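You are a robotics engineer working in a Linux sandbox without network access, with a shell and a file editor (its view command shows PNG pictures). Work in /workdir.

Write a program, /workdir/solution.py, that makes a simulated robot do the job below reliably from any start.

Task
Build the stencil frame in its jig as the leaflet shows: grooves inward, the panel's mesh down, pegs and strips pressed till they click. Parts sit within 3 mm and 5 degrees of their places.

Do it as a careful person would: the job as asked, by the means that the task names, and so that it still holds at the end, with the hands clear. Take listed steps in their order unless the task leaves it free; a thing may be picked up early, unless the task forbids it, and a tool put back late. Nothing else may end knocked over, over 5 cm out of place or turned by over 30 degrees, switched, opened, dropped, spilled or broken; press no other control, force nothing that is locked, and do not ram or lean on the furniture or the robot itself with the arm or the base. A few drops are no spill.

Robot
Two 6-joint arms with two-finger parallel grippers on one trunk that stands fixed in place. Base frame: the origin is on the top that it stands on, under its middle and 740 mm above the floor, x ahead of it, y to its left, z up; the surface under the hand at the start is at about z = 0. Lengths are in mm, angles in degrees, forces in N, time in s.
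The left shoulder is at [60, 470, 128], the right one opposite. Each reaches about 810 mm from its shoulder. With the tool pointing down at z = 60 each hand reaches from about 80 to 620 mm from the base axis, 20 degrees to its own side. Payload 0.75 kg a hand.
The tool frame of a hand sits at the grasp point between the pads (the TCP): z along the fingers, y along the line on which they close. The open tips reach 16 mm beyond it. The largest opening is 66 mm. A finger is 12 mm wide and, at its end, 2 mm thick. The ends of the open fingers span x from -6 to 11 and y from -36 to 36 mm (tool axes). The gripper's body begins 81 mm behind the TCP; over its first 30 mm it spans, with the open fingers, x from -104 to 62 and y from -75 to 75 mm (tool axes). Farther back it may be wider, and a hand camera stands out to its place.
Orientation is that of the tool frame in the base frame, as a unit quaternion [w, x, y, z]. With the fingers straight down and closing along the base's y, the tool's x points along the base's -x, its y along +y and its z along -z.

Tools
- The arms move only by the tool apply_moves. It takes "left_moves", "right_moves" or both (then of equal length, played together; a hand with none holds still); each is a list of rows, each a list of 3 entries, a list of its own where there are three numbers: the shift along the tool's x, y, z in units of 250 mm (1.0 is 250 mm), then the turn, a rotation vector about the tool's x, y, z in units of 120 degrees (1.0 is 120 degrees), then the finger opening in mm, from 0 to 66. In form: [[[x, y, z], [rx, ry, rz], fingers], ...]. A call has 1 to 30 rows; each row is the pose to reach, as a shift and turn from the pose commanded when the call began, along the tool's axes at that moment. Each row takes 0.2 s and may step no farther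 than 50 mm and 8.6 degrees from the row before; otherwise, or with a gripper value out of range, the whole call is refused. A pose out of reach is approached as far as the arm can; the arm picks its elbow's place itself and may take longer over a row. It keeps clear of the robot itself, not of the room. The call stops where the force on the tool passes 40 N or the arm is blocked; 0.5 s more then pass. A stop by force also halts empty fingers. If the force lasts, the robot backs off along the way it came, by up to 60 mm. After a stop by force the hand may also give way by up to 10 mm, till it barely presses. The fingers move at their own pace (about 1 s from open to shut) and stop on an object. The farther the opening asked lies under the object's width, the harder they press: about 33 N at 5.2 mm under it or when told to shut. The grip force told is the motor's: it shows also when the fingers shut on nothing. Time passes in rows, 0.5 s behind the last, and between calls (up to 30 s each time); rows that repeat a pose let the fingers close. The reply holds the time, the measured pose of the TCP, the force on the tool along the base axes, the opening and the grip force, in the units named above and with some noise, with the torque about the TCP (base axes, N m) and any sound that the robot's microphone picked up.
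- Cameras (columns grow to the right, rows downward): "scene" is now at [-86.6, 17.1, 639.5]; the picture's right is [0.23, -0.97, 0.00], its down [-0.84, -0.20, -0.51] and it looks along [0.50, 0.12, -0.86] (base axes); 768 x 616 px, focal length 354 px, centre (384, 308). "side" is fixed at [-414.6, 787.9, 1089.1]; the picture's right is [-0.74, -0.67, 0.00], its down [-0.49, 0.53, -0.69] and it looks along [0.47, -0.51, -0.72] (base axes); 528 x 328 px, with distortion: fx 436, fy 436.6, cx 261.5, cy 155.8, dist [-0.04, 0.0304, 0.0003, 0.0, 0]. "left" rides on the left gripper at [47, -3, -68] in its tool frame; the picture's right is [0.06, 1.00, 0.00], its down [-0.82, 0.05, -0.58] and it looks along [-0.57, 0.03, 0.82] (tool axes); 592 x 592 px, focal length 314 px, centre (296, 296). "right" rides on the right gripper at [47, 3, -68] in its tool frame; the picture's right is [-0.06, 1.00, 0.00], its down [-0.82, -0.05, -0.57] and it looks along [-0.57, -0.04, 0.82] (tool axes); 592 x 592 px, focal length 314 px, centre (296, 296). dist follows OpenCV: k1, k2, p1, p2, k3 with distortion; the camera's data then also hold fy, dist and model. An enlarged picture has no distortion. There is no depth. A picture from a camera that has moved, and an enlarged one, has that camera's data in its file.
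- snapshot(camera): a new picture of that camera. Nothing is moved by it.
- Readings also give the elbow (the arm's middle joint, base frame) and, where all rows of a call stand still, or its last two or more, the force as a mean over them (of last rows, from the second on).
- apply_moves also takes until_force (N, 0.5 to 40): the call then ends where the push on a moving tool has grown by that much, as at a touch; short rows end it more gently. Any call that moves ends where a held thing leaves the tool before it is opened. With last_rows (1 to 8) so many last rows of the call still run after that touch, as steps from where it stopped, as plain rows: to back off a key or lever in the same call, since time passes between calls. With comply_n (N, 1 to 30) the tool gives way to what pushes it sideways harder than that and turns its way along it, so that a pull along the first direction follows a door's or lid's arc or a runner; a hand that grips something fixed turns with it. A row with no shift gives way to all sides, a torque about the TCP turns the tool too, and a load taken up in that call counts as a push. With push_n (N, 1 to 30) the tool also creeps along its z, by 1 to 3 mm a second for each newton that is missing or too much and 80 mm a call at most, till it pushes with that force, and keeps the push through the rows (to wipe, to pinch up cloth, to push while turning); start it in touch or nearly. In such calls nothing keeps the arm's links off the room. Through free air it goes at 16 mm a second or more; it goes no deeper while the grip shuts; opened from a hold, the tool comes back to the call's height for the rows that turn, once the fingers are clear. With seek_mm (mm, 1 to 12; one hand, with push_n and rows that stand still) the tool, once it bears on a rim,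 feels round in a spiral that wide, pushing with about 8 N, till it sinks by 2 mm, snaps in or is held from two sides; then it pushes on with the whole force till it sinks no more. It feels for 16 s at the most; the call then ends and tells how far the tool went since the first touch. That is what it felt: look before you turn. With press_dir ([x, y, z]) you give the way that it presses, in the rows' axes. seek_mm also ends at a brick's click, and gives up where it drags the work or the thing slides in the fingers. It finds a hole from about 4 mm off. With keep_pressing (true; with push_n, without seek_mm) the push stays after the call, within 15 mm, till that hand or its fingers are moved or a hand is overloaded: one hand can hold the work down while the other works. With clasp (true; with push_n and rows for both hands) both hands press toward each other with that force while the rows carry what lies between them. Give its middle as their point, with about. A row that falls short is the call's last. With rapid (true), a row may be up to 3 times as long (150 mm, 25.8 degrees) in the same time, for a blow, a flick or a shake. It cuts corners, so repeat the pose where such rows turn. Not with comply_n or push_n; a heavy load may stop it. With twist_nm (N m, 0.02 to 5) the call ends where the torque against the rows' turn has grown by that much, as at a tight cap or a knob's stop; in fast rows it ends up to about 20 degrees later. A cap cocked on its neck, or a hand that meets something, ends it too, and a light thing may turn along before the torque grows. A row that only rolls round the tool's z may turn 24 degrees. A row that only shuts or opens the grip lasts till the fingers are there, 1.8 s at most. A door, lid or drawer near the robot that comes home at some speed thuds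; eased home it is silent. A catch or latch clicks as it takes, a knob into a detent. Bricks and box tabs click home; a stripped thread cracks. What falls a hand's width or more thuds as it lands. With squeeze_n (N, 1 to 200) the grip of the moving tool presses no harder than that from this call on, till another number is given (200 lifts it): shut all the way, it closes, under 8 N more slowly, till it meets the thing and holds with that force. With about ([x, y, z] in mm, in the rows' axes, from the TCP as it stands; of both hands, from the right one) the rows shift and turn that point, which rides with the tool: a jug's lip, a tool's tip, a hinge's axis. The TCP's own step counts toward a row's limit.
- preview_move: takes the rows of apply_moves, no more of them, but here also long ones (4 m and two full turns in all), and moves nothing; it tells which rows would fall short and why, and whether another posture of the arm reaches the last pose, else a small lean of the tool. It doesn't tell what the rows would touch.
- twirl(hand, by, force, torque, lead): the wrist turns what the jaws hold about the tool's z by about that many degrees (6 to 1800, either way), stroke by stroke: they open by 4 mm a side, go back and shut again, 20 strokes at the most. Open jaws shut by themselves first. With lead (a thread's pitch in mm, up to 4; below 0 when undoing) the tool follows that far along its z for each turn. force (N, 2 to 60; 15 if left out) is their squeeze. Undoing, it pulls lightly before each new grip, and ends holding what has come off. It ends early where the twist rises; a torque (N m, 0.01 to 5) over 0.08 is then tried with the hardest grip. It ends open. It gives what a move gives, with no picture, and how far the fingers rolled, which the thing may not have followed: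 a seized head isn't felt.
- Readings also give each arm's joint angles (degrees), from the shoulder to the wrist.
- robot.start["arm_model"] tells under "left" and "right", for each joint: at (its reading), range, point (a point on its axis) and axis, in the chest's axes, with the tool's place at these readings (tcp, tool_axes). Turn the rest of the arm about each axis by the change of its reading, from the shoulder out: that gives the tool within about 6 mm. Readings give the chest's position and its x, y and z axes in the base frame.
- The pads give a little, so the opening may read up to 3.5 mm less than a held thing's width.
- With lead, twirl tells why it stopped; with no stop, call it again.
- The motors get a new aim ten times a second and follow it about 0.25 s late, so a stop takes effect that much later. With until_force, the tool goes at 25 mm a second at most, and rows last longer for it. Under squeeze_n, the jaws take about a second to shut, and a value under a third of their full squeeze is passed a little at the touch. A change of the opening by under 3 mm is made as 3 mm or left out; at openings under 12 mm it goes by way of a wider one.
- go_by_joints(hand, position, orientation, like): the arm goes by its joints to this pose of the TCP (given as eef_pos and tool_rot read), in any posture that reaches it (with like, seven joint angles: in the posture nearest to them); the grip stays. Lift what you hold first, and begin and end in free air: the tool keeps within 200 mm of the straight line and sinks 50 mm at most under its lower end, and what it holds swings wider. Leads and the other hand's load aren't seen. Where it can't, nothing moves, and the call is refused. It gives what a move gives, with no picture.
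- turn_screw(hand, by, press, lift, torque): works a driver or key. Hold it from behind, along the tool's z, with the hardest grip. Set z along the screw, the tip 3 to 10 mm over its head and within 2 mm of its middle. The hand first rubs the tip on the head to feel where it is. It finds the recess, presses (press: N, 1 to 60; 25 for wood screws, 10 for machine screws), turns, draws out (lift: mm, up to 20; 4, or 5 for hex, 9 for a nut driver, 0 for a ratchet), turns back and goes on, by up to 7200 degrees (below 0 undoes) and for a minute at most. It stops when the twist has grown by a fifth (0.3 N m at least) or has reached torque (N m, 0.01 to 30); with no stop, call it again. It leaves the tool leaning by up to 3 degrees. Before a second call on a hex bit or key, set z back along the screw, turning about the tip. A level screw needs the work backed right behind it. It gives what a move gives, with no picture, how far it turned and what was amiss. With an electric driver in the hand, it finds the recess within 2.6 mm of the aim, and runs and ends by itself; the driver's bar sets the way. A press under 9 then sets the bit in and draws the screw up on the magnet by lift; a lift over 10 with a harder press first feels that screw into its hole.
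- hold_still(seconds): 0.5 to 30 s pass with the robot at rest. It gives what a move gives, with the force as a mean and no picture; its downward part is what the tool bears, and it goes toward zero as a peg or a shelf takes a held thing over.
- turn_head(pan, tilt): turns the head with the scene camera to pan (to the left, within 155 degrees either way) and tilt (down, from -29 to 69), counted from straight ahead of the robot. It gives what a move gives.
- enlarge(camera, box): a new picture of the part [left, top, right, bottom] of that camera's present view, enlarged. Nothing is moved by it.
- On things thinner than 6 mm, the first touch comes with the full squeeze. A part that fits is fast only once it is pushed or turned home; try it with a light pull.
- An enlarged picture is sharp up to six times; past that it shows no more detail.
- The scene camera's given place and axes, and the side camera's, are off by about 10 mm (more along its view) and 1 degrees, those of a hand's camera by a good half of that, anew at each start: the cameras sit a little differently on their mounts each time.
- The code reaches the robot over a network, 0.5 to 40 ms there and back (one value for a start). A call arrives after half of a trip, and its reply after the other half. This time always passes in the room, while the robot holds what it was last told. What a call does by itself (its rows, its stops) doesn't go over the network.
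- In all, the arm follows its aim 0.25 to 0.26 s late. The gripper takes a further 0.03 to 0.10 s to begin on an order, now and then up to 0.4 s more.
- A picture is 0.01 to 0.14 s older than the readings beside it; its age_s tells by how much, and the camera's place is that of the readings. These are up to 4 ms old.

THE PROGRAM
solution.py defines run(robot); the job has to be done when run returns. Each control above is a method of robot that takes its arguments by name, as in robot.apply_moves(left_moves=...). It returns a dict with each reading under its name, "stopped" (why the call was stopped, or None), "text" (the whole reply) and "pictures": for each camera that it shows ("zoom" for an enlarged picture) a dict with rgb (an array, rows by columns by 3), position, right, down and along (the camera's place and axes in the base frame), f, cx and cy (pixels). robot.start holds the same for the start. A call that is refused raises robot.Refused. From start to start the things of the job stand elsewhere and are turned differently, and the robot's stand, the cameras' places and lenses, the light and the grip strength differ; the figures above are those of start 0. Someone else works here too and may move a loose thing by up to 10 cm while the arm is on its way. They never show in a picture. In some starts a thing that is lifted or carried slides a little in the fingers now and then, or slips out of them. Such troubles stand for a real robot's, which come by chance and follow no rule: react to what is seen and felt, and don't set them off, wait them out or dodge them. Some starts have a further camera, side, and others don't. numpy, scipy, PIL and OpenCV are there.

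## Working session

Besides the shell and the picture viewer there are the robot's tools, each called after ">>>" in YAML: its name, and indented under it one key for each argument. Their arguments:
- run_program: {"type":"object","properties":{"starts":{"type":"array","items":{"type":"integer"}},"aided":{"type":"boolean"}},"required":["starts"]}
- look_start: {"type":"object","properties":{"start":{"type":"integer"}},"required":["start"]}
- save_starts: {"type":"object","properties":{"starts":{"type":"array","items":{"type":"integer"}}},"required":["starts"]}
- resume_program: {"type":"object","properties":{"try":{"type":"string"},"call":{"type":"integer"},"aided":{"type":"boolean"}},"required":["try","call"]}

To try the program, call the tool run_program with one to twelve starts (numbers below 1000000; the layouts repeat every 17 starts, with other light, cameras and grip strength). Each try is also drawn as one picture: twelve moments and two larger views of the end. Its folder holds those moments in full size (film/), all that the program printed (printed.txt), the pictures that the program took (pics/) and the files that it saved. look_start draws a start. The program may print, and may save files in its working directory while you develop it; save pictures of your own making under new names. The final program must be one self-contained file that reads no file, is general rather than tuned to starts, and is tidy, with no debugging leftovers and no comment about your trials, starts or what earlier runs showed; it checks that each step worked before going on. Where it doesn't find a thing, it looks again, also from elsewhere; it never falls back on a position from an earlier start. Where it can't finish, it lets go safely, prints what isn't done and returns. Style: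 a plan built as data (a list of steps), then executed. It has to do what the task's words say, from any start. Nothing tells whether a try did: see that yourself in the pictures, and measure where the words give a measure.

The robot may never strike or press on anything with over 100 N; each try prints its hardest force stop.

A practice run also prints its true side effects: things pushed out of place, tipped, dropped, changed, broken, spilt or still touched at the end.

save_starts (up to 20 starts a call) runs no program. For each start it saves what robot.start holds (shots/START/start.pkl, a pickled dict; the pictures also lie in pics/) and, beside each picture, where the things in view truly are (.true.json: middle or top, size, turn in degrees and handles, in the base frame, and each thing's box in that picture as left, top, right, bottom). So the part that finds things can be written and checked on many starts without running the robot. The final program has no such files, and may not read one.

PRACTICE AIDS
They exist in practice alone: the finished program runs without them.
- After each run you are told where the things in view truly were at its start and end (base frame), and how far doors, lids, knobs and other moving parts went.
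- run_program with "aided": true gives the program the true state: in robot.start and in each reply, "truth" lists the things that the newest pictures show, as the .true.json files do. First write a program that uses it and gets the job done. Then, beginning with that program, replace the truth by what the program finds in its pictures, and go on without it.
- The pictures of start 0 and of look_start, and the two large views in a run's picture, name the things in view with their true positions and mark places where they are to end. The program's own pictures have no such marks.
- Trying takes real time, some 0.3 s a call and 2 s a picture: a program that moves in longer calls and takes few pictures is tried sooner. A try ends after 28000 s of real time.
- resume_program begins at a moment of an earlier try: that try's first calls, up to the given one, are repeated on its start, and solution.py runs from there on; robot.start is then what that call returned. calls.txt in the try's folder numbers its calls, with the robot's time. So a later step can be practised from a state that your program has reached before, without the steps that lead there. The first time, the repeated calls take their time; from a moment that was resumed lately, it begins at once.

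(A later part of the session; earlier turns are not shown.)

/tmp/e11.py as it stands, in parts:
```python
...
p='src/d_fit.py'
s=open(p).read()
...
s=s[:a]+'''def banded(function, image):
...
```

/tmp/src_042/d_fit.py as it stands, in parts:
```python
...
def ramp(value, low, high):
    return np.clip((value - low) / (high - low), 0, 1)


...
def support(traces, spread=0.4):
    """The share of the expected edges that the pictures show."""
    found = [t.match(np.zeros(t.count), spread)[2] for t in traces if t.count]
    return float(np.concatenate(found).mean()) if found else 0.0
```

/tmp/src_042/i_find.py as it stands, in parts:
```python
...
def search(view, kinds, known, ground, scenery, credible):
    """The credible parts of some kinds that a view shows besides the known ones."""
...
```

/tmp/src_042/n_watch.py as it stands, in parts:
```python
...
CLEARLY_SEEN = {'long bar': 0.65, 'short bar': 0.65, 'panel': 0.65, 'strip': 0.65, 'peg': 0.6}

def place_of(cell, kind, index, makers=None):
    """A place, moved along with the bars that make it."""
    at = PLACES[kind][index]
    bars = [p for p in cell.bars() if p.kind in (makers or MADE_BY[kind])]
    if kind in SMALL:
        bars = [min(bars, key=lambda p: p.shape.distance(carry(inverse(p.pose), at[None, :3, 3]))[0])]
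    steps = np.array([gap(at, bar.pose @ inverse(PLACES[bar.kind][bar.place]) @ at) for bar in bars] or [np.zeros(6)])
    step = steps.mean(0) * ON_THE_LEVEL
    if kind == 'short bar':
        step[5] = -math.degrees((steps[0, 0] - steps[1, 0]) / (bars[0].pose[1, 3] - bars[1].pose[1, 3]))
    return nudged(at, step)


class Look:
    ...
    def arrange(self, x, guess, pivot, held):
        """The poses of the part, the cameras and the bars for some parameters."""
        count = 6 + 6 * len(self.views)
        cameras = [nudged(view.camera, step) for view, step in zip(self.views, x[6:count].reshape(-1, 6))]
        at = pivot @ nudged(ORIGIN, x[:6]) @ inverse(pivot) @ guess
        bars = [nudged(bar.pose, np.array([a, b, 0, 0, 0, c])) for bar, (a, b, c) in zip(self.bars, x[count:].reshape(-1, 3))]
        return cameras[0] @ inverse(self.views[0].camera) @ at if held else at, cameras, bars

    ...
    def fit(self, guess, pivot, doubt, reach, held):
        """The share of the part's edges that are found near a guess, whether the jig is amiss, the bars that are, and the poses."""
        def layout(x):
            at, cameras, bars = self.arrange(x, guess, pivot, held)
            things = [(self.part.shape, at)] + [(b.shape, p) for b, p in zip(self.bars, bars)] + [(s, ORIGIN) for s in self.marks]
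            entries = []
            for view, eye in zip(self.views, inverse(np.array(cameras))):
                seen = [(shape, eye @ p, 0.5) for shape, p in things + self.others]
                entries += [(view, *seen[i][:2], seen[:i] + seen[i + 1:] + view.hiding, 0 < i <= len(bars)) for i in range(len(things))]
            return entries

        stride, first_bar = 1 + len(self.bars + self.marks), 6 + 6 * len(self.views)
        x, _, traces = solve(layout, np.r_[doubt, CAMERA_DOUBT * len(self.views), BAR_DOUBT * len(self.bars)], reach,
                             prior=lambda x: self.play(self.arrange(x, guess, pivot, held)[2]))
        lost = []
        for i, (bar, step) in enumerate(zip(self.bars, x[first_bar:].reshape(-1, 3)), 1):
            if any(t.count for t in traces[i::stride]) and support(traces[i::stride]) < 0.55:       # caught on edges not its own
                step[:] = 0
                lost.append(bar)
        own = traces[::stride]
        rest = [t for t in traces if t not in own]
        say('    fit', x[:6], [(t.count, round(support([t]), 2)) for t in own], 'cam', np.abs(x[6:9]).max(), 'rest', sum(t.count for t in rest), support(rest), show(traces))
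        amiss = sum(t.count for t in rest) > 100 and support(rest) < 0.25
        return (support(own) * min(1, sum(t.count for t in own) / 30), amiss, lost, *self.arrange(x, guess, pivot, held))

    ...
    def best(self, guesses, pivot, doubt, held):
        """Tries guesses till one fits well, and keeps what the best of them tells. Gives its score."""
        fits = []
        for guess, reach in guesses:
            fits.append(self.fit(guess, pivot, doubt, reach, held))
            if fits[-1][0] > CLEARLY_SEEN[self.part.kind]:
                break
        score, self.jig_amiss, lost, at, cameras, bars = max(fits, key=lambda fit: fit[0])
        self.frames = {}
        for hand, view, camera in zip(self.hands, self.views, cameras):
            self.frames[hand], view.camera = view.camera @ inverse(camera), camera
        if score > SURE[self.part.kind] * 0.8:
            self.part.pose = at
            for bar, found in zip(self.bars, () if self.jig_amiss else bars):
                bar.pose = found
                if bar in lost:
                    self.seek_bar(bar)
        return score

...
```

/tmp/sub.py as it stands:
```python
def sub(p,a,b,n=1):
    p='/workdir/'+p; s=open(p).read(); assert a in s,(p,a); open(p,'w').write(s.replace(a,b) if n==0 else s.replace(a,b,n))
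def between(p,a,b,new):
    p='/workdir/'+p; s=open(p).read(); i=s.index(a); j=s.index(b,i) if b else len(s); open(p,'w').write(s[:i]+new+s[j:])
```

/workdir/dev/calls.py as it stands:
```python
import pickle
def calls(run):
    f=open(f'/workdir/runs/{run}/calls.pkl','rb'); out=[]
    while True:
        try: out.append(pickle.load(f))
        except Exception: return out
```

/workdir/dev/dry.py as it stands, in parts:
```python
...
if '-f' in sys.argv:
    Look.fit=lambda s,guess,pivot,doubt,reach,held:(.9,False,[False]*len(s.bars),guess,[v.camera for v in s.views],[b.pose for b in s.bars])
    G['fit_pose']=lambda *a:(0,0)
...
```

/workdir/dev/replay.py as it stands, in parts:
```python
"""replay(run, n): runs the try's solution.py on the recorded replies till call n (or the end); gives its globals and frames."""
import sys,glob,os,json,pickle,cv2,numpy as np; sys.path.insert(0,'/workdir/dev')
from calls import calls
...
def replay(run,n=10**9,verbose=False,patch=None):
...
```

View /tmp/a.png

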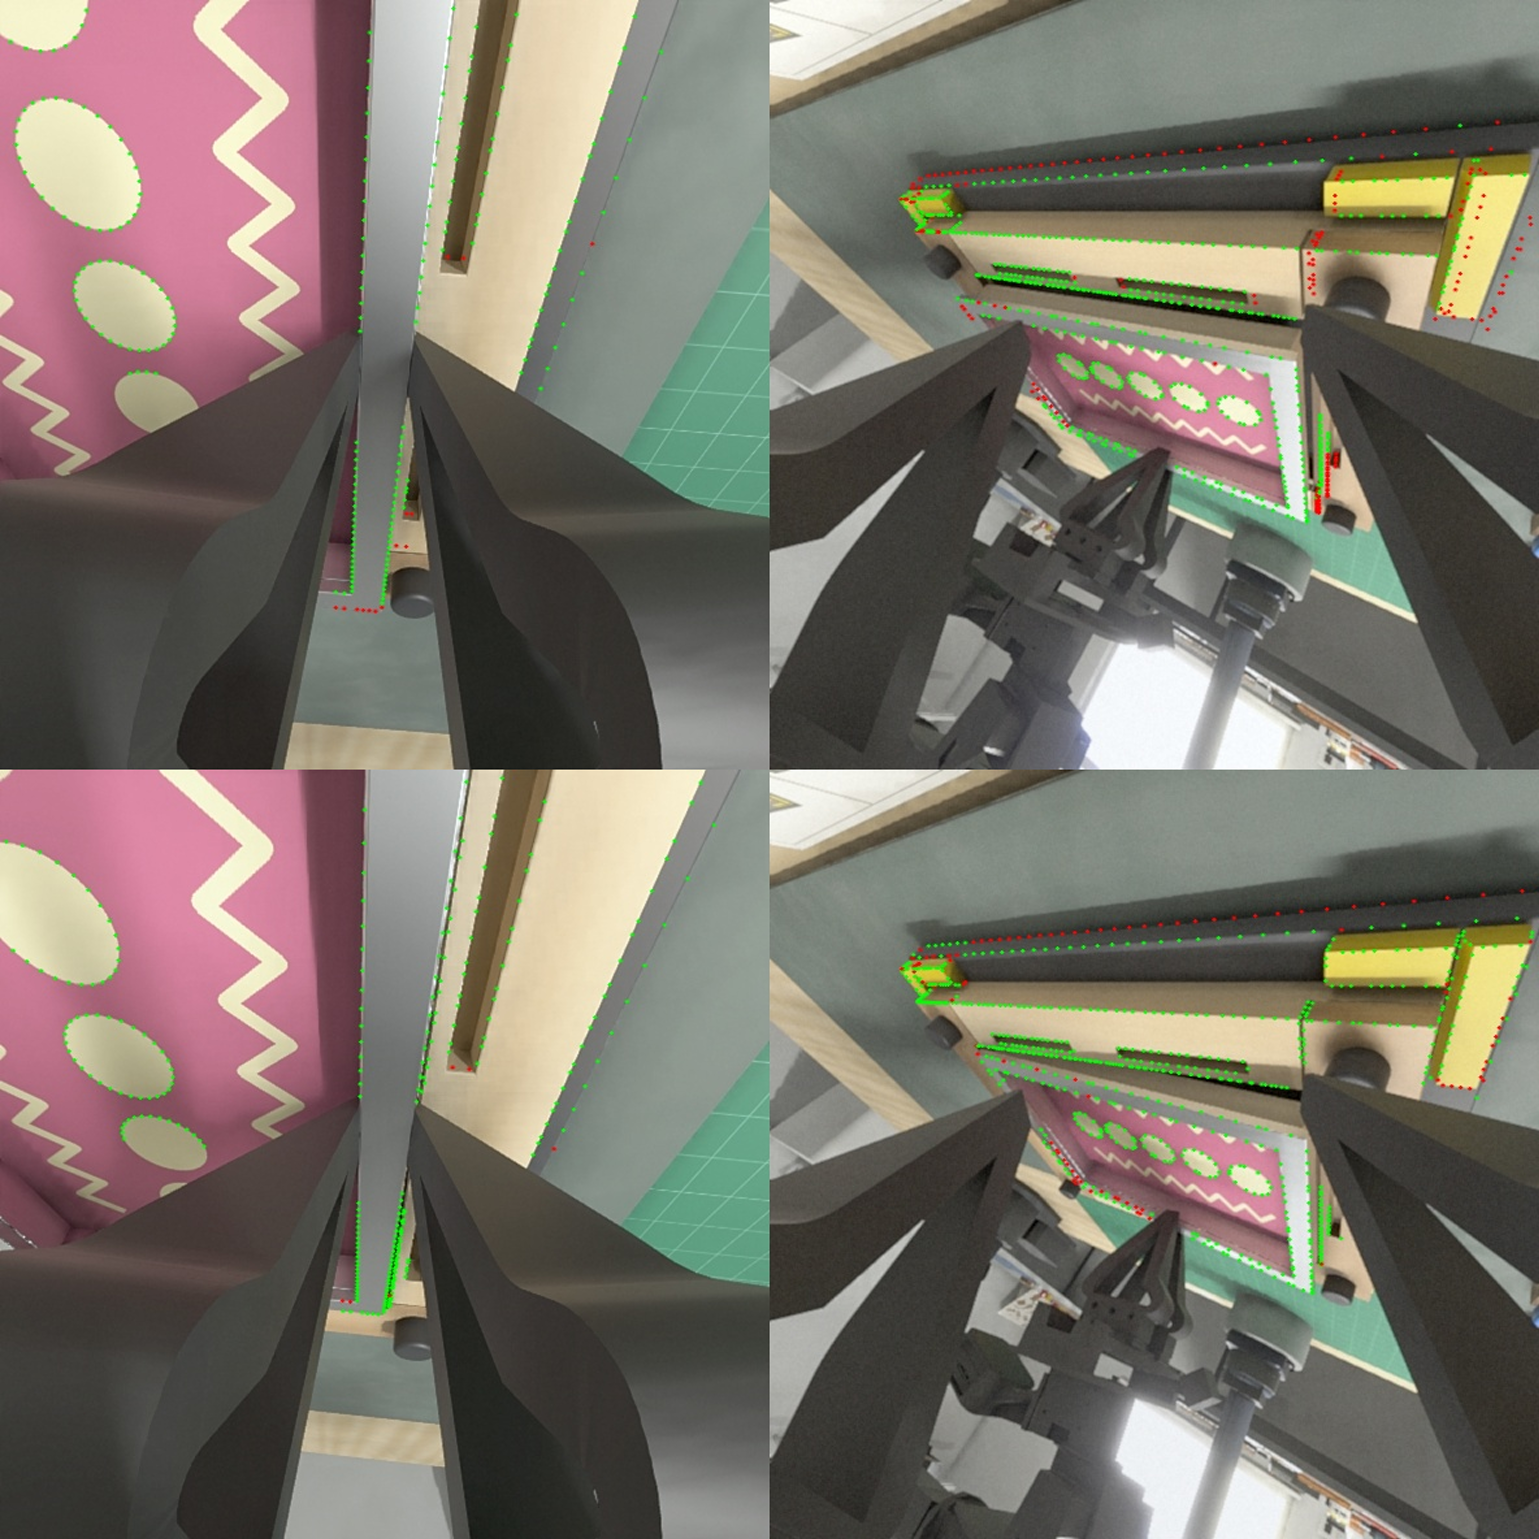

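```bash
cd /workdir && python3 - <<'E'
import glob,re,collections
import numpy as np
R=[]
for f in sorted(glob.glob('runs/03[3-9]_start*/out.txt')+glob.glob('runs/04*_start*/out.txt')):
    step=''
    for l in open(f):
        if l.startswith('STEP'): step=' '.join(l.split()[1:3])
        m=re.search(r'\[\((.*)\)\] cam ([\d.]+) rest (\d+) ([\d.]+) #(\d+)@(\d+)',l)
        if m and int(m[3])>100:
            own=eval('[('+m[1]+')]'); 
            n=sum(a for a,b in own)
            if n: R.append((f.split('/')[1],step,sum(a*b for a,b in own)/n,float(m[2]),float(m[4]),int(m[5]),int(m[6]),len(own)))
R=[r for r in R if r[2]>.65]
print(len(R)); 
for k in sorted({r[1] for r in R}):
    a=np.array([r[3:5] for r in R if r[1]==k]); print(k,len(a),np.percentile(a[:,0],[50,90,99]).round(2),np.percentile(a[:,1],[1,10,50]).round(2))
C=collections.defaultdict(list)
for r in R:
    if r[3]>1.7: C[r[:2]].append(r[3:7])
for k,v in C.items(): print(k,len(v),v[0])
E
sed -n '/^def solve/,/^def fit_pose/p' src/d_fit.py; sed -n '/^class Trace/,/^def support/p' src/d_fit.py
```

```text
1588
press peg 1 [0.46 0.46 0.46] [0.88 0.88 0.88]
seat long 238 [0.43 0.74 1.05] [0.42 0.53 0.7 ]
seat panel 302 [0.55 0.94 2.47] [0.06 0.44 0.7 ]
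seat peg 286 [0.48 0.91 1.59] [0.55 0.64 0.81]
seat short 303 [0.41 0.66 0.92] [0.58 0.67 0.75]
seat strip 458 [0.49 0.87 1.22] [0.59 0.75 0.86]
('034_start156', 'seat peg') 1 (1.92, 0.8, 28, 272)
('038_start173', 'seat panel') 1 (1.88, 0.38, 44, 443)
('042_start207', 'seat panel') 15 (2.4, 0.59, 44, 473)
def solve(layout, sigma, reach, finest=0.2, start=None, prior=None):
    """Finds the parameters for which the edges of some shapes lie on those of the pictures.

    layout(x) lists (view, shape, pose of the shape in the camera, others that may hide it);
    sigma is how far each parameter is expected from 0; prior(x) gives further residuals.
    Returns the parameters, their covariance and each entry's share of edges found.
    """
    sigma = np.asarray(sigma, float)
    x = np.zeros(len(sigma)) if start is None else np.array(start, float)
    probes = np.diag(np.minimum(sigma, 0.05))
    spread, normal = max(reach / 2, finest), np.diag(sigma ** -2.0)
    while True:
        traces = [Trace(*entry, reach=2.5 * spread) for entry in layout(x)]
        live = [i for i, t in enumerate(traces) if t.count]
        if not live:
            return x, np.diag(sigma ** 2), traces
        tried = [layout(x + d) for d in probes]
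        slopes = [np.array([traces[i].moved(t[i][2]) for t in tried]).T / probes.diagonal() for i in live]
        if prior is not None:
            rest = prior(x)
            bend = np.array([prior(x + d) - rest for d in probes]).T / probes.diagonal()
        step = np.zeros(len(x))
        for _ in range(5):
            normal, pull = np.diag(sigma ** -2.0), -(x + step) / sigma ** 2
            if prior is not None:
                normal, pull = normal + bend.T @ bend, pull - bend.T @ (rest + bend @ step)
            for i, slope in zip(live, slopes):
                miss, weight, _ = traces[i].match(slope @ step, spread)
                weight = weight * max(0.5, min(spread, 4.0))
                normal, pull = normal + slope.T @ (slope * weight[:, None]), pull + slope.T @ (weight * miss)
            step += np.linalg.solve(normal, pull)
        x = x + step
        if spread <= finest:
            break
        spread = max(spread * 0.6, finest)
    traces = [Trace(*entry) for entry in layout(x)]
    return x, np.linalg.inv(normal), traces


def support(traces, spread=0.4):
    """The share of the expected edges that the pictures show."""
    found = [t.match(np.zeros(t.count), spread)[2] for t in traces if t.count]
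    return float(np.concatenate(found).mean()) if found else 0.0
class Trace:
    """The edges that a shape should show in a view, and the picture's edges near each of them."""

    def __init__(self, view, shape, seen, others, from_above=False, reach=1.5, most=220):
        self.view = view
        edges, eye = shape.edges, inverse(seen)[:3, 3]
        tangent, air, fill, bevel, side = edges[:, 3:6], edges[:, 6:9], edges[:, 9], edges[:, 10], edges[:, 11]
        sight = eye - edges[:, :3]
        across = np.cross(tangent, unit(sight))
        foreshort = norm(across, axis=1)
        across = unit(across)
        toward = np.cross(across, tangent)
        facing = (toward * air).sum(1)
        across *= np.where(side != 0, side, np.where((across * air).sum(1) < 0, -1, 1))[:, None]
        contour = np.abs(facing) < fill
        lean = np.clip(bevel / np.maximum(norm(sight, axis=1) * foreshort, 1e-6), 0, 0.9)[:, None]
        crest = np.where(contour[:, None], across * np.sqrt(1 - lean ** 2) + toward * lean, air)
        point = edges[:, :3] + bevel[:, None] * crest
        local = carry(seen, point)
        pixel = view.project(local)
        ok = (contour | ((facing > fill) & (bevel * view.f < 4 * local[:, 2]))) & (foreshort > 0.3) & (local[:, 2] > 15)
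        if from_above:      # edges that the sight grazes tell more of the camera's height than of where they lie
            ok &= np.abs(across[:, 2]) < 0.87
        index = np.flatnonzero(ok & ((pixel > 4) & (pixel < view.size - 5)).all(1))
        each = max(len(index) / (2 * most), 1)
        index = index[np.linspace(0, len(index) - 1, min(len(index), 2 * most)).astype(int)]
        index = index[~shape.hides(point[index], eye, -0.3 - 0.2 * min(bevel.max(), 1.5))]
        for other, other_seen, margin in others:
            back = inverse(other_seen)
            there = carry(back, local[index])
            ray = unit(there - back[:3, 3])
            if len(index) and norm(np.cross(ray, other.centre - back[:3, 3]), axis=1).min() < other.radius + margin:
                index = index[~other.hides(there, back[:3, 3], margin)]
        self.expected = len(index) * each
        index = index[np.linspace(0, len(index) - 1, min(len(index), most)).astype(int)]
        self.index, self.point, self.contour = index, point[index], contour[index]
        self.count, self.trust = len(index), np.where(contour | (bevel == 0), 1, 0.3)[index]
        if self.count:
            pixel = pixel[index]
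            along = unit(view.project(carry(seen, self.point + 0.1 * tangent[index])) - pixel)
            normal = np.c_[along[:, 1], -along[:, 0]]
            outward = view.project(carry(seen, self.point + 0.1 * across[index])) - pixel
            self.normal = normal * np.sign((normal * outward).sum(1))[:, None]
            self.pixel, self.scale = pixel, view.f / norm(local[index], axis=1)
            self._search(shape.colour, along, reach)

    def _search(self, colour, along, reach):
        """Up to three edges of the picture across each sample, with their merits."""
        span = max(reach * np.median(self.scale), 3.5)
        pitch = max(1.0, span / 22)
        half = int(span / pitch) + 4
        steps = np.arange(-half, half + 1) * pitch
        grid = self.pixel[:, None] + self.normal[:, None] * steps[:, None]
        line = sum(self.view.sample(grid + along[:, None] * s) for s in (-2, 0, 2)) / 3
        slope = norm(line[:, 2:] - line[:, :-2], axis=2)
        like = likeness(colour, line)
        before, here, after = slope[:, 1:-3], slope[:, 2:-2], slope[:, 3:-1]
        inner, outer = np.maximum(like[:, :-6], like[:, 1:-5]), np.minimum(like[:, 6:], like[:, 5:-1])
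        contrast = here / (line[:, 3:-3].mean(2) + 25)
        merit = contrast ** 2 / (contrast ** 2 + 0.06 ** 2) * (0.7 + 0.3 * ramp(contrast, 0, 0.5))
        merit *= 0.03 + np.where(self.contour[:, None], inner, np.maximum(inner, outer))
        if colour in ('blue', 'yellow'):
            merit *= np.where(self.contour[:, None], 1 - 0.6 * outer, 1)
        merit *= (here >= before) & (here > after)
        best = np.argsort(-merit, axis=1)[:, :3]
        rows = np.arange(self.count)[:, None]
        fine = 0.5 * (before - after) / np.minimum(before - 2 * here + after, -1e-6)
        self.offset = steps[3:-3][best] + np.clip(fine[rows, best], -0.5, 0.5) * pitch
        self.merit = merit[rows, best]

    def moved(self, seen):
        """How far, in pixels, each sample moves across its edge if the shape is seen so."""
        return ((self.view.project(carry(seen, self.point)) - self.pixel) * self.normal).sum(1)

    def match(self, moved, spread):
        """Residual, weight and support of each sample for a tolerance in mm."""
        sigma = np.maximum(spread * self.scale, 0.6)[:, None]
        miss = self.offset - moved[:, None]
        belief = self.merit * np.exp(-0.5 * (miss / sigma) ** 2)
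        total = belief.sum(1)
        return (belief * miss).sum(1) / (total + 1e-9), self.trust * total / (total + 0.15) / sigma[:, 0] ** 2, belief.max(1)


def solve(layout, sigma, reach, finest=0.2, start=None, prior=None):
    """Finds the parameters for which the edges of some shapes lie on those of the pictures.

    layout(x) lists (view, shape, pose of the shape in the camera, others that may hide it);
    sigma is how far each parameter is expected from 0; prior(x) gives further residuals.
    Returns the parameters, their covariance and each entry's share of edges found.
    """
    sigma = np.asarray(sigma, float)
    x = np.zeros(len(sigma)) if start is None else np.array(start, float)
    probes = np.diag(np.minimum(sigma, 0.05))
    spread, normal = max(reach / 2, finest), np.diag(sigma ** -2.0)
    while True:
        traces = [Trace(*entry, reach=2.5 * spread) for entry in layout(x)]
        live = [i for i, t in enumerate(traces) if t.count]
        if not live:
            return x, np.diag(sigma ** 2), traces
        tried = [layout(x + d) for d in probes]
        slopes = [np.array([traces[i].moved(t[i][2]) for t in tried]).T / probes.diagonal() for i in live]
        if prior is not None:
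            rest = prior(x)
            bend = np.array([prior(x + d) - rest for d in probes]).T / probes.diagonal()
        step = np.zeros(len(x))
        for _ in range(5):
            normal, pull = np.diag(sigma ** -2.0), -(x + step) / sigma ** 2
            if prior is not None:
                normal, pull = normal + bend.T @ bend, pull - bend.T @ (rest + bend @ step)
            for i, slope in zip(live, slopes):
                miss, weight, _ = traces[i].match(slope @ step, spread)
                weight = weight * max(0.5, min(spread, 4.0))
                normal, pull = normal + slope.T @ (slope * weight[:, None]), pull + slope.T @ (weight * miss)
            step += np.linalg.solve(normal, pull)
        x = x + step
        if spread <= finest:
            break
        spread = max(spread * 0.6, finest)
    traces = [Trace(*entry) for entry in layout(x)]
    return x, np.linalg.inv(normal), traces


def support(traces, spread=0.4):
```

```bash
cd /workdir && export OMP_NUM_THREADS=1 && cat > /tmp/r.py <<'E'
import sys; sys.path.insert(0,'/workdir/dev')
from replay import *
np.set_printoptions(precision=2,suppress=True,linewidth=170)
def patch(G):
    best=G['Look'].best
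    def b(s,guesses,pivot,doubt,held):
        if s.part.kind=='panel' and len(s.views)==2:
            G['say']=lambda *a:print(*[round(float(x),2) if isinstance(x,(float,np.floating)) else x for x in a])
            print('---',[G['gap'](G['PLACES'][p.kind][p.place],p.pose)[[0,1,5]] for p in s.bars])
            for g,r in guesses[:5]:
                f=s.fit(g,pivot,doubt,r,held); print('      ',[G['gap'](v.camera,c) for v,c in zip(s.views,f[4])])
            G['say']=lambda *a:None
        return best(s,guesses,pivot,doubt,held)
    G['Look'].best=b
G,F=replay('042_start207',484,patch=patch)
E
timeout 550 python3 /tmp/r.py 2>&1 | tail -36 | cut -c1-200
```

```text
press peg 4 till it clicks: a peg has not clicked
--- [array([ 0.53, -0.31, -0.35]), array([ 0.5 ,  0.  , -0.21]), array([0.51, 0.41, 0.02]), array([ 0.26, -1.2 , -0.37])]
    fit [-0.03 -0.14  0.27 -0.44  0.04 -0.05] [(165, 0.89), (220, 0.78)] cam 2.4 rest 613 0.59 
       [array([-2.4 ,  0.67,  0.32, -0.24, -0.09,  0.08]), array([ 0.38,  1.33, -0.79, -0.09, -0.4 ,  0.06])]
    fit [ 0.01 -0.14  0.41 -0.31 -0.09 -0.05] [(166, 0.9), (220, 0.8)] cam 0.59 rest 623 0.75 
       [array([ 0.04,  0.59,  0.41, -0.19, -0.12,  0.03]), array([ 3.5 ,  1.29,  0.36,  0.19, -0.34, -0.01])]
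    fit [ 0.2  -0.25 -4.7   0.2  -0.67 -0.15] [(166, 0.87), (220, 0.46)] cam 1.1 rest 594 0.76 
       [array([ 1.1 ,  0.51,  0.73, -0.29, -0.27, -0.16]), array([ 3.44,  1.04,  0.51,  0.3 , -0.36,  0.  ])]
    fit [ 0.01 -0.14  0.4  -0.32 -6.09 -0.03] [(166, 0.9), (220, 0.8)] cam 0.59 rest 622 0.75 
       [array([ 0.05,  0.59,  0.41, -0.18, -0.12,  0.03]), array([ 3.49,  1.29,  0.35,  0.19, -0.34, -0.01])]
    fit [ 2.48 -0.37  0.71 -0.48 -0.31  0.17] [(165, 0.45), (220, 0.23)] cam 3.78 rest 550 0.74 
       [array([ 3.78,  0.03,  0.74, -0.13, -0.39, -0.12]), array([ 3.44,  1.  ,  0.64,  0.34, -0.37, -0.02])]
--- [array([ 0.85,  0.16, -0.21]), array([ 1.22,  0.39, -0.19]), array([0.51, 0.41, 0.02]), array([ 0.26, -1.2 , -0.37])]
    fit [ 0.04  0.05 -0.36 -0.29  2.83 -0.  ] [(165, 0.97), (220, 0.82)] cam 2.16 rest 612 0.68 
       [array([-2.16,  0.8 ,  0.33, -0.18,  0.  ,  0.03]), array([ 0.27,  1.78, -0.65, -0.22, -0.45,  0.11])]
    fit [ 0.09  0.05 -0.15 -0.12  2.67 -0.  ] [(165, 0.97), (220, 0.82)] cam 0.73 rest 620 0.79 
       [array([ 0.27,  0.73,  0.36, -0.15, -0.07,  0.01]), array([ 3.5 ,  1.63,  0.27,  0.05, -0.36,  0.02])]
    fit [ 0.24 -0.04 -4.1   1.07  1.42 -0.17] [(165, 0.86), (220, 0.32)] cam 1.63 rest 612 0.78 
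       [array([ 1.63,  0.63,  0.48, -0.3 , -0.1 , -0.11]), array([ 3.42,  1.63,  0.53,  0.1 , -0.39,  0.02])]
    fit [ 0.09  0.05 -0.15 -0.11 -3.33  0.  ] [(165, 0.97), (220, 0.82)] cam 0.73 rest 621 0.79 
       [array([ 0.27,  0.73,  0.36, -0.15, -0.07,  0.01]), array([ 3.5 ,  1.64,  0.27,  0.04, -0.36,  0.02])]
    fit [ 3.31  0.01  0.55 -0.02  1.67 -0.21] [(165, 0.56), (220, 0.25)] cam 3.06 rest 573 0.76 
       [array([ 3.06,  0.59,  0.52, -0.3 , -0.26, -0.16]), array([ 3.53,  1.64,  0.35,  0.04, -0.36, -0.02])]
--- [array([ 0.87,  0.15, -0.19]), array([ 1.08,  0.42, -0.13]), array([0.87, 0.63, 0.06]), array([ 1.31, -0.21,  0.18])]
    fit [ 0.03 -0.06  0.28  0.12 -0.09 -0.03] [(165, 0.91), (220, 0.77)] cam 2.34 rest 597 0.63 
       [array([-2.34,  0.87,  0.21, -0.24, -0.08,  0.09]), array([ 0.42,  1.49, -0.82, -0.14, -0.4 ,  0.06])]
    fit [ 0.08 -0.06  0.41  0.23 -0.21 -0.03] [(165, 0.91), (220, 0.78)] cam 0.72 rest 563 0.78 
       [array([ 0.1 ,  0.72,  0.3 , -0.19, -0.14,  0.03]), array([ 3.55,  1.46,  0.31,  0.13, -0.34,  0.01])]
    fit [ 0.53 -0.61 -8.81 -2.52 -0.32 -0.33] [(169, 0.68), (220, 0.37)] cam 3.1 rest 543 0.72 
       [array([ 0.78,  0.68, -3.1 , -0.81, -0.32, -0.11]), array([ 3.5 ,  1.37,  0.51,  0.19, -0.35,  0.02])]
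    fit [ 0.08 -0.06  0.41  0.23 -6.21 -0.05] [(165, 0.91), (220, 0.78)] cam 0.72 rest 563 0.78 
       [array([ 0.1 ,  0.72,  0.3 , -0.19, -0.14,  0.03]), array([ 3.55,  1.46,  0.31,  0.13, -0.34,  0.01])]
    fit [ 0.08 -0.06  0.41  0.24  5.79 -0.02] [(165, 0.91), (220, 0.78)] cam 0.72 rest 563 0.78 
       [array([ 0.1 ,  0.72,  0.3 , -0.19, -0.14,  0.03]), array([ 3.55,  1.46,  0.31,  0.13, -0.34,  0.01])]
```

```bash
cd /workdir && export OMP_NUM_THREADS=1 && grep -n "^SURE" src/*.py; python3 - <<'E'
import sys; sys.path.insert(0,'dev')
from sub import *
sub('src/n_watch.py','''        """Tries guesses till one fits well, and keeps what the best of them tells. Gives its score."""
        fits = []
        for guess, reach in guesses:
            fits.append(self.fit(guess, pivot, doubt, reach, held))
            if fits[-1][0] > CLEARLY_SEEN[self.part.kind]:
                break
        score, self.jig_amiss, lost, at, cameras, bars = max(fits, key=lambda fit: fit[0])
''','''        """Tries guesses till one fits well, and keeps what the best of them tells. Gives its score."""
        def worth(fit):
            """A fit that moves the nearest camera far is likely caught on wrong edges."""
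            return fit.score - 0.3 * ramp(np.abs(fit.cameras[0] - self.views[0].camera)[:3, 3].max(), 1.4, 2)

        fits = []
        for guess, reach in guesses:
            fits.append(self.fit(guess, pivot, doubt, reach, held))
            if worth(fits[-1]) > CLEARLY_SEEN[self.part.kind]:
                break
        score, self.jig_amiss, lost, at, cameras, bars = max(fits, key=worth)
''')
sub('src/n_watch.py','''        return (support(own) * min(1, sum(t.count for t in own) / 30), amiss, lost, *self.arrange(x, guess, pivot, held))''','''        return Fit(support(own) * min(1, sum(t.count for t in own) / 30), amiss, lost, *self.arrange(x, guess, pivot, held))''')
sub('src/n_watch.py','''

def place_of(''','''Fit = collections.namedtuple('Fit', 'score jig_amiss lost_bars at cameras bars')


def place_of(''')
sub('dev/dry.py',"held:(.9,False,","held:Fit(.9,False,")
E
sed -n 1,14p src/n_watch.py; timeout 200 python3 dev/dry.py -f 14 | head; python3 dev/build.py exp/log.py
```

```text
src/i_find.py:9:SURE = {'long bar': 0.5, 'short bar': 0.5, 'panel': 0.4, 'strip': 0.3, 'peg': 0.25}     # least score of a true find
# ---------------------------------------------------------------- close looks with the hands' cameras

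CAMERA_DOUBT = (0.6, 0.6, 0.6, 0.15, 0.15, 0.15)
IN_FINGERS = np.array([3, 0.5, 3, 3, 8, 1.5])       # how far a part may be from where it is thought to be held
ON_ITS_OWN = np.array([2, 2, 3, 4, 4, 3])           # the same for one that has been let go
BAR_DOUBT = (0.7, 0.7, 0.4)                         # and for a bar in the jig, since it was last seen
IN_THE_JIG = {'long bar': (0.6, 0.6, 1, 1, 1, 0.3), 'short bar': (1.2, 1.2, 1, 1, 1, 0.6)}
PEG_PLAY = 0.3
CLEARLY_SEEN = {'long bar': 0.65, 'short bar': 0.65, 'panel': 0.65, 'strip': 0.65, 'peg': 0.6}
Fit = collections.namedtuple('Fit', 'score jig_amiss lost_bars at cameras bars')


def place_of(cell, kind, index, makers=None):
    """A place, moved along with the bars that make it."""
[] 14 calls 399 rows 3406 pics 116 cpu 33
2950 lines
```

```bash
cd /workdir && export OMP_NUM_THREADS=1 && python3 - <<'E'
import sys; sys.path.insert(0,'dev')
from sub import *
between('src/n_watch.py','        def worth(fit):','        self.frames = {}','''        fits = []
        for guess, reach in guesses:
            fits.append(fit := self.fit(guess, pivot, doubt, reach, held))
            strained = reach < 3 and np.abs(fit.cameras[0] - self.views[0].camera)[:3, 3].max() > 1.5      # likely on wrong edges
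            if fit.score > CLEARLY_SEEN[self.part.kind] and not strained:
                break
        score, backing, lost, at, cameras, bars = max(fits, key=lambda fit: fit.score + fit.backing / 2)
        self.jig_amiss = backing < 0.25
''')
sub('src/n_watch.py','''        amiss = sum(t.count for t in rest) > 100 and support(rest) < 0.25
''','''        backing = support(rest) if sum(t.count for t in rest) > 100 else 0.7
''')
sub('src/n_watch.py',"/ 30), amiss, lost,","/ 30), backing, lost,")
sub('src/n_watch.py',"'score jig_amiss lost_bars","'score backing lost_bars")
sub('src/n_watch.py','''"""The share of the part's edges that are found near a guess, whether the jig is amiss, the bars that are, and the poses."""''','''"""The shares of the part's edges and of all others that are found near a guess, the bars that aren't, and the poses."""''')
sub('dev/dry.py',"held:Fit(.9,False,","held:Fit(.9,.9,")
E
timeout 200 python3 dev/dry.py -f 14 | head; python3 dev/build.py exp/log.py
```

```text
[] 14 calls 399 rows 3406 pics 116 cpu 34
2948 lines
```

>>> run_program:
  starts: [203,207,208,209,210,218,219,220]
  aided: true

```text
start 203: the program ran to its end; ended at 1333 s after 808 calls; force stops 0; side effects: none; picture: runs/043_start203/film.png
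truly, at the start (base frame, mm): long frame bar middle [141.0, 209.0, 16.0], turned -24.0 degrees; short frame bar middle [448.0, -415.0, 19.0], turned -90.0 degrees; long frame bar middle [299.0, 180.0, 19.0], turned -90.0 degrees; short frame bar middle [516.0, -462.0, 19.0], turned -86.0 degrees; stencil panel middle [468.0, 251.0, 19.0], turned 30.0 degrees; corner peg middle [211.0, -296.0, 18.0], turned -13.0 degrees; corner peg middle [368.0, -472.0, 18.0], turned 175.0 degrees; corner peg middle [187.0, -338.0, 9.0], turned -84.0 degrees; corner peg middle [277.0, -454.0, 18.0], turned 175.0 degrees; locking strip middle [295.0, -355.0, 21.0], turned -90.0 degrees; locking strip middle [308.0, -520.0, 17.0], turned -3.0 degrees; locking strip middle [307.0, -591.0, 8.0], turned 36.0 degrees; locking strip middle [426.0, -558.0, 18.0], turned 152.0 degrees; locking strip middle [357.0, -413.0, 21.0], turned -151.0 degrees; locking strip middle [594.0, -398.0, 9.0], turned 81.0 degrees; frame parts board middle [370.0, -120.0, 12.0], turned -90.0 degrees
truly, at the end (base frame, mm): long frame bar middle [287.0, -120.0, 33.0], turned -90.0 degrees; short frame bar middle [370.0, -233.0, 33.0], turned 0.0 degrees; long frame bar middle [453.0, -120.0, 33.0], turned 90.0 degrees; short frame bar middle [370.0, -7.0, 33.0], turned -180.0 degrees; stencil panel middle [371.0, -121.0, 33.0], turned -90.0 degrees; corner peg middle [288.0, -7.0, 40.0], turned 80.0 degrees; corner peg middle [286.0, -233.0, 41.0], turned -69.0 degrees; corner peg middle [453.0, -7.0, 41.0], turned -126.0 degrees; corner peg middle [453.0, -233.0, 40.0], turned 98.0 degrees; locking strip middle [448.0, -165.0, 44.0], turned -90.0 degrees; locking strip middle [370.0, -12.0, 44.0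], turned -180.0 degrees; locking strip middle [292.0, -75.0, 44.0], turned -90.0 degrees; locking strip middle [292.0, -165.0, 44.0], turned 89.0 degrees; locking strip middle [370.0, -228.0, 44.0], turned 180.0 degrees; locking strip middle [448.0, -75.0, 44.0], turned 90.0 degrees
seat peg 4: a peg cannot be brought to its place
The frame is built.

start 207: the program ran to its end; ended at 1267 s after 749 calls; force stops 0; side effects: none; picture: runs/043_start207/film.png
truly, at the start (base frame, mm): long frame bar middle [136.0, 291.0, 16.0], turned -160.0 degrees; short frame bar middle [448.0, -265.0, 19.0], turned -90.0 degrees; long frame bar middle [299.0, 330.0, 19.0], turned -90.0 degrees; short frame bar middle [510.0, -265.0, 19.0], turned -90.0 degrees; stencil panel middle [476.0, 333.0, 19.0], turned -3.0 degrees; corner peg middle [201.0, -110.0, 12.0], turned -167.0 degrees; corner peg middle [469.0, -398.0, 18.0], turned 150.0 degrees; corner peg middle [271.0, -450.0, 9.0], turned -92.0 degrees; corner peg middle [236.0, -427.0, 15.0], turned -13.0 degrees; locking strip middle [295.0, -205.0, 21.0], turned -90.0 degrees; locking strip middle [340.0, -442.0, 8.0], turned 133.0 degrees; locking strip middle [158.0, -235.0, 9.0], turned 25.0 degrees; locking strip middle [342.0, -325.0, 21.0], turned -90.0 degrees; locking strip middle [576.0, -248.0, 9.0], turned 91.0 degrees; locking strip middle [158.0, -358.0, 9.0], turned 9.0 degrees; frame jig middle [370.0, 30.0, 21.0], turned -90.0 degrees
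truly, at the end (base frame, mm): long frame bar middle [452.0, 30.0, 33.0], turned 90.0 degrees; short frame bar middle [368.0, 143.0, 33.0], turned -180.0 degrees; long frame bar middle [286.0, 30.0, 33.0], turned -90.0 degrees; short frame bar middle [369.0, -83.0, 33.0], turned 0.0 degrees; stencil panel middle [369.0, 30.0, 33.0], turned 90.0 degrees; corner peg middle [286.0, -83.0, 40.0], turned 32.0 degrees; corner peg middle [451.0, 143.0, 40.0], turned 80.0 degrees; corner peg middle [452.0, -83.0, 40.0], turned -107.0 degrees; corner peg middle [286.0, 143.0, 40.0], turned 12.0 degrees; locking strip middle [369.0, -78.0, 44.0], turned 0.0 degrees; locking strip middle [368.0, 138.0, 44.0], turned 180.0 degrees; locking strip middle [447.0, -15.0, 44.0], turned 90.0 degrees; locking strip middle [291.0, -15.0, 44.0], turned 90.0 degrees; locking strip middle [291.0, 75.0, 44.0], turned 90.0 degrees; locking strip middle [447.0, 75.0, 44.0], turned -90.0 degrees
seat long bar 1: a long bar is no longer where it was
The frame is built.

start 208: the program ran to its end; ended at 1220 s after 742 calls; force stops 0; side effects: none; picture: runs/043_start208/film.png
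truly, at the start (base frame, mm): long frame bar middle [230.0, 356.0, 19.0], turned -91.0 degrees; short frame bar middle [448.0, -265.0, 19.0], turned -90.0 degrees; long frame bar middle [299.0, 330.0, 19.0], turned -90.0 degrees; short frame bar middle [585.0, -229.0, 15.0], turned 12.0 degrees; stencil panel middle [495.0, 328.0, 19.0], turned 178.0 degrees; corner peg middle [159.0, -152.0, 9.0], turned -86.0 degrees; corner peg middle [236.0, -427.0, 9.0], turned -11.0 degrees; corner peg middle [195.0, -228.0, 15.0], turned 71.0 degrees; corner peg middle [164.0, -325.0, 15.0], turned -129.0 degrees; locking strip middle [295.0, -205.0, 21.0], turned -90.0 degrees; locking strip middle [313.0, -385.0, 17.0], turned -95.0 degrees; locking strip middle [523.0, -355.0, 18.0], turned -28.0 degrees; locking strip middle [182.0, -398.0, 9.0], turned 124.0 degrees; locking strip middle [389.0, -205.0, 21.0], turned -90.0 degrees; locking strip middle [313.0, -297.0, 21.0], turned -56.0 degrees; frame parts board middle [370.0, 30.0, 12.0], turned -90.0 degrees
truly, at the end (base frame, mm): long frame bar middle [454.0, 30.0, 33.0], turned 90.0 degrees; short frame bar middle [370.0, -84.0, 33.0], turned 0.0 degrees; long frame bar middle [288.0, 29.0, 33.0], turned -90.0 degrees; short frame bar middle [371.0, 143.0, 33.0], turned 180.0 degrees; stencil panel middle [370.0, 30.0, 33.0], turned -90.0 degrees; corner peg middle [454.0, 143.0, 40.0], turned 76.0 degrees; corner peg middle [454.0, -83.0, 41.0], turned -53.0 degrees; corner peg middle [288.0, 142.0, 41.0], turned -42.0 degrees; corner peg middle [287.0, -84.0, 40.0], turned -4.0 degrees; locking strip middle [292.0, -16.0, 44.0], turned 90.0 degrees; locking strip middle [449.0, 75.0, 44.0], turned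 -90.0 degrees; locking strip middle [449.0, -15.0, 44.0], turned -91.0 degrees; locking strip middle [371.0, 138.0, 44.0], turned 180.0 degrees; locking strip middle [370.0, -79.0, 44.0], turned 0.0 degrees; locking strip middle [293.0, 74.0, 44.0], turned 90.0 degrees
seat strip 6: the strip has slipped in the fingers
The frame is built.

start 209: the program ran to its end; ended at 1336 s after 786 calls; force stops 0; side effects: none; picture: runs/043_start209/film.png
truly, at the start (base frame, mm): long frame bar middle [213.0, 467.0, 19.0], turned -88.0 degrees; short frame bar middle [448.0, -115.0, 19.0], turned -90.0 degrees; long frame bar middle [299.0, 480.0, 19.0], turned -90.0 degrees; short frame bar middle [561.0, -187.0, 10.0], turned -90.0 degrees; stencil panel middle [492.0, 511.0, 19.0], turned 161.0 degrees; corner peg middle [164.0, 13.0, 9.0], turned 167.0 degrees; corner peg middle [382.0, -235.0, 18.0], turned -40.0 degrees; corner peg middle [395.0, -115.0, 18.0], turned 83.0 degrees; corner peg middle [160.0, -237.0, 8.0], turned 64.0 degrees; locking strip middle [295.0, -55.0, 21.0], turned -90.0 degrees; locking strip middle [168.0, -102.0, 9.0], turned -31.0 degrees; locking strip middle [342.0, -55.0, 21.0], turned -90.0 degrees; locking strip middle [342.0, -175.0, 21.0], turned -90.0 degrees; locking strip middle [389.0, -55.0, 21.0], turned -90.0 degrees; locking strip middle [281.0, -249.0, 18.0], turned -133.0 degrees; frame jig middle [370.0, 180.0, 21.0], turned -90.0 degrees
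truly, at the end (base frame, mm): long frame bar middle [287.0, 180.0, 33.0], turned -90.0 degrees; short frame bar middle [370.0, 66.0, 33.0], turned 0.0 degrees; long frame bar middle [453.0, 180.0, 33.0], turned 90.0 degrees; short frame bar middle [369.0, 293.0, 33.0], turned 180.0 degrees; stencil panel middle [371.0, 180.0, 33.0], turned 90.0 degrees; corner peg middle [286.0, 293.0, 41.0], turned 97.0 degrees; corner peg middle [453.0, 293.0, 40.0], turned 99.0 degrees; corner peg middle [287.0, 67.0, 41.0], turned 80.0 degrees; corner peg middle [454.0, 67.0, 40.0], turned -80.0 degrees; locking strip middle [291.0, 225.0, 44.0], turned 91.0 degrees; locking strip middle [448.0, 225.0, 44.0], turned 90.0 degrees; locking strip middle [449.0, 135.0, 44.0], turned -90.0 degrees; locking strip middle [292.0, 135.0, 44.0], turned 90.0 degrees; locking strip middle [369.0, 288.0, 44.0], turned 0.0 degrees; locking strip middle [370.0, 71.0, 44.0], turned 0.0 degrees
seat long bar 1: a long bar is no longer where it was
seat short bar 1: the short bar has slipped in the fingers
The frame is built.

start 210: the program ran to its end; ended at 1301 s after 759 calls; force stops 0; side effects: none; picture: runs/043_start210/film.png
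truly, at the start (base frame, mm): long frame bar middle [102.0, 177.0, 10.0], turned -99.0 degrees; short frame bar middle [448.0, -415.0, 19.0], turned -90.0 degrees; long frame bar middle [299.0, 245.0, 19.0], turned 102.0 degrees; short frame bar middle [581.0, -426.0, 15.0], turned 140.0 degrees; stencil panel middle [503.0, 212.0, 19.0], turned -90.0 degrees; corner peg middle [144.0, -265.0, 8.0], turned -25.0 degrees; corner peg middle [210.0, -424.0, 18.0], turned 169.0 degrees; corner peg middle [326.0, -306.0, 18.0], turned -51.0 degrees; corner peg middle [194.0, -494.0, 15.0], turned -67.0 degrees; locking strip middle [138.0, -350.0, 9.0], turned -33.0 degrees; locking strip middle [200.0, -588.0, 9.0], turned -1.0 degrees; locking strip middle [275.0, -495.0, 17.0], turned -78.0 degrees; locking strip middle [275.0, -376.0, 17.0], turned -97.0 degrees; locking strip middle [389.0, -355.0, 21.0], turned -90.0 degrees; locking strip middle [327.0, -529.0, 17.0], turned 93.0 degrees
truly, at the end (base frame, mm): long frame bar middle [454.0, -120.0, 33.0], turned 90.0 degrees; short frame bar middle [371.0, -234.0, 33.0], turned 0.0 degrees; long frame bar middle [287.0, -121.0, 33.0], turned -90.0 degrees; short frame bar middle [371.0, -7.0, 33.0], turned -180.0 degrees; stencil panel middle [371.0, -120.0, 33.0], turned -90.0 degrees; corner peg middle [454.0, -7.0, 41.0], turned -88.0 degrees; corner peg middle [454.0, -233.0, 40.0], turned -133.0 degrees; corner peg middle [287.0, -8.0, 40.0], turned -165.0 degrees; corner peg middle [287.0, -234.0, 40.0], turned -174.0 degrees; locking strip middle [371.0, -229.0, 44.0], turned 0.0 degrees; locking strip middle [292.0, -166.0, 44.0], turned 90.0 degrees; locking strip middle [371.0, -12.0, 44.0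], turned -180.0 degrees; locking strip middle [449.0, -75.0, 44.0], turned -90.0 degrees; locking strip middle [449.0, -165.0, 44.0], turned 90.0 degrees; locking strip middle [292.0, -76.0, 44.0], turned -90.0 degrees
seat peg 3: a peg cannot be brought to its place
seat peg 4: a peg cannot be brought to its place
The frame is built.

start 218: the program ran to its end; ended at 1270 s after 751 calls; force stops 0; side effects: none; picture: runs/043_start218/film.png
truly, at the start (base frame, mm): long frame bar middle [117.0, 273.0, 10.0], turned 73.0 degrees; short frame bar middle [455.0, -294.0, 19.0], turned -93.0 degrees; long frame bar middle [299.0, 280.0, 19.0], turned -90.0 degrees; short frame bar middle [577.0, -346.0, 15.0], turned 52.0 degrees; stencil panel middle [460.0, 367.0, 19.0], turned 111.0 degrees; corner peg middle [169.0, -246.0, 9.0], turned -115.0 degrees; corner peg middle [388.0, -463.0, 12.0], turned -179.0 degrees; corner peg middle [192.0, -437.0, 15.0], turned -33.0 degrees; corner peg middle [277.0, -431.0, 18.0], turned 119.0 degrees; locking strip middle [264.0, -231.0, 18.0], turned -83.0 degrees; locking strip middle [142.0, -337.0, 9.0], turned 71.0 degrees; locking strip middle [288.0, -323.0, 17.0], turned -148.0 degrees; locking strip middle [255.0, -491.0, 9.0], turned 109.0 degrees; locking strip middle [389.0, -255.0, 21.0], turned -90.0 degrees; locking strip middle [389.0, -375.0, 21.0], turned -90.0 degrees
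truly, at the end (base frame, mm): long frame bar middle [454.0, -20.0, 33.0], turned 90.0 degrees; short frame bar middle [370.0, -133.0, 33.0], turned 0.0 degrees; long frame bar middle [287.0, -19.0, 33.0], turned -90.0 degrees; short frame bar middle [370.0, 93.0, 33.0], turned 180.0 degrees; stencil panel middle [370.0, -21.0, 33.0], turned -90.0 degrees; corner peg middle [287.0, 94.0, 41.0], turned 106.0 degrees; corner peg middle [287.0, -132.0, 40.0], turned 131.0 degrees; corner peg middle [454.0, -133.0, 40.0], turned -103.0 degrees; corner peg middle [454.0, 93.0, 40.0], turned -75.0 degrees; locking strip middle [449.0, 25.0, 44.0], turned 90.0 degrees; locking strip middle [449.0, -65.0, 44.0], turned -90.0 degrees; locking strip middle [370.0, 88.0, 44.0], turned 180.0 degrees; locking strip middle [292.0, 26.0, 44.0], turned -90.0 degrees; locking strip middle [370.0, -128.0, 44.0], turned 0.0 degrees; locking strip middle [292.0, -64.0, 44.0], turned 90.0 degrees
The frame is built.

start 219: the program ran to its end; ended at 1568 s after 953 calls; force stops 1, the hardest at 43 N; side effects: frame jig was pushed out of place; picture: runs/043_start219/film.png
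truly, at the start (base frame, mm): long frame bar middle [174.0, 241.0, 16.0], turned -71.0 degrees; short frame bar middle [448.0, -415.0, 19.0], turned -90.0 degrees; long frame bar middle [299.0, 180.0, 19.0], turned -90.0 degrees; short frame bar middle [510.0, -415.0, 19.0], turned -90.0 degrees; stencil panel middle [487.0, 229.0, 19.0], turned 47.0 degrees; corner peg middle [142.0, -291.0, 9.0], turned 134.0 degrees; corner peg middle [551.0, -399.0, 9.0], turned 4.0 degrees; corner peg middle [374.0, -415.0, 18.0], turned -86.0 degrees; corner peg middle [267.0, -523.0, 18.0], turned -178.0 degrees; locking strip middle [295.0, -355.0, 21.0], turned -90.0 degrees; locking strip middle [373.0, -558.0, 18.0], turned -155.0 degrees; locking strip middle [576.0, -459.0, 9.0], turned -2.0 degrees; locking strip middle [249.0, -595.0, 8.0], turned -78.0 degrees; locking strip middle [376.0, -320.0, 20.0], turned 62.0 degrees; locking strip middle [369.0, -475.0, 17.0], turned 87.0 degrees; frame parts board middle [370.0, -120.0, 12.0], turned -90.0 degrees
truly, at the end (base frame, mm): long frame bar middle [441.0, 161.0, 33.0], turned 95.0 degrees; short frame bar middle [368.0, 41.0, 33.0], turned 5.0 degrees; long frame bar middle [275.0, 147.0, 33.0], turned -85.0 degrees; short frame bar middle [348.0, 267.0, 33.0], turned -175.0 degrees; stencil panel middle [358.0, 153.0, 33.0], turned 95.0 degrees; corner peg middle [285.0, 34.0, 41.0], turned 144.0 degrees; corner peg middle [451.0, 48.0, 40.0], turned 102.0 degrees; corner peg middle [265.0, 259.0, 40.0], turned -136.0 degrees; corner peg middle [431.0, 273.0, 40.0], turned -19.0 degrees; locking strip middle [284.0, 102.0, 44.0], turned -85.0 degrees; locking strip middle [440.0, 115.0, 44.0], turned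 95.0 degrees; locking strip middle [368.0, 46.0, 44.0], turned 5.0 degrees; locking strip middle [432.0, 205.0, 44.0], turned -85.0 degrees; locking strip middle [276.0, 192.0, 44.0], turned -85.0 degrees; locking strip middle [348.0, 262.0, 44.0], turned 5.0 degrees
seat panel 1: the panel is not in the fingers as it should be
seat panel 1: the panel has slipped in the fingers
seat panel 1: the panel is not in the fingers as it should be
seat strip 6: the strip has slipped in the fingers
The frame is built.

start 220: the program ran to its end; ended at 1346 s after 781 calls; force stops 1, the hardest at 40 N; side effects: none; picture: runs/043_start220/film.png
truly, at the start (base frame, mm): long frame bar middle [141.0, 209.0, 16.0], turned -24.0 degrees; short frame bar middle [448.0, -415.0, 19.0], turned -90.0 degrees; long frame bar middle [299.0, 180.0, 19.0], turned -90.0 degrees; short frame bar middle [516.0, -462.0, 19.0], turned -86.0 degrees; stencil panel middle [468.0, 251.0, 19.0], turned 30.0 degrees; corner peg middle [210.0, -296.0, 18.0], turned -13.0 degrees; corner peg middle [368.0, -472.0, 18.0], turned 175.0 degrees; corner peg middle [187.0, -338.0, 9.0], turned -84.0 degrees; corner peg middle [276.0, -454.0, 18.0], turned 175.0 degrees; locking strip middle [295.0, -355.0, 21.0], turned -90.0 degrees; locking strip middle [308.0, -520.0, 17.0], turned -3.0 degrees; locking strip middle [306.0, -591.0, 8.0], turned 36.0 degrees; locking strip middle [426.0, -558.0, 18.0], turned 152.0 degrees; locking strip middle [357.0, -413.0, 21.0], turned -151.0 degrees; locking strip middle [594.0, -398.0, 9.0], turned 81.0 degrees; frame parts board middle [370.0, -120.0, 12.0], turned -90.0 degrees
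truly, at the end (base frame, mm): long frame bar middle [286.0, -121.0, 33.0], turned -90.0 degrees; short frame bar middle [369.0, -8.0, 33.0], turned -180.0 degrees; long frame bar middle [452.0, -121.0, 33.0], turned 90.0 degrees; short frame bar middle [369.0, -234.0, 33.0], turned 0.0 degrees; stencil panel middle [369.0, -120.0, 33.0], turned 90.0 degrees; corner peg middle [286.0, -8.0, 40.0], turned 74.0 degrees; corner peg middle [286.0, -234.0, 40.0], turned 4.0 degrees; corner peg middle [452.0, -8.0, 40.0], turned -138.0 degrees; corner peg middle [452.0, -234.0, 41.0], turned 158.0 degrees; locking strip middle [447.0, -166.0, 44.0], turned -89.0 degrees; locking strip middle [291.0, -76.0, 44.0], turned 90.0 degrees; locking strip middle [369.0, -13.0, 44.0], turned 180.0 degrees; locking strip middle [369.0, -229.0, 44.0], turned -180.0 degrees; locking strip middle [291.0, -166.0, 44.0], turned -90.0 degrees; locking strip middle [447.0, -76.0, 44.0], turned 90.0 degrees
seat peg 3: the peg has slipped in the fingers
The frame is built.
```

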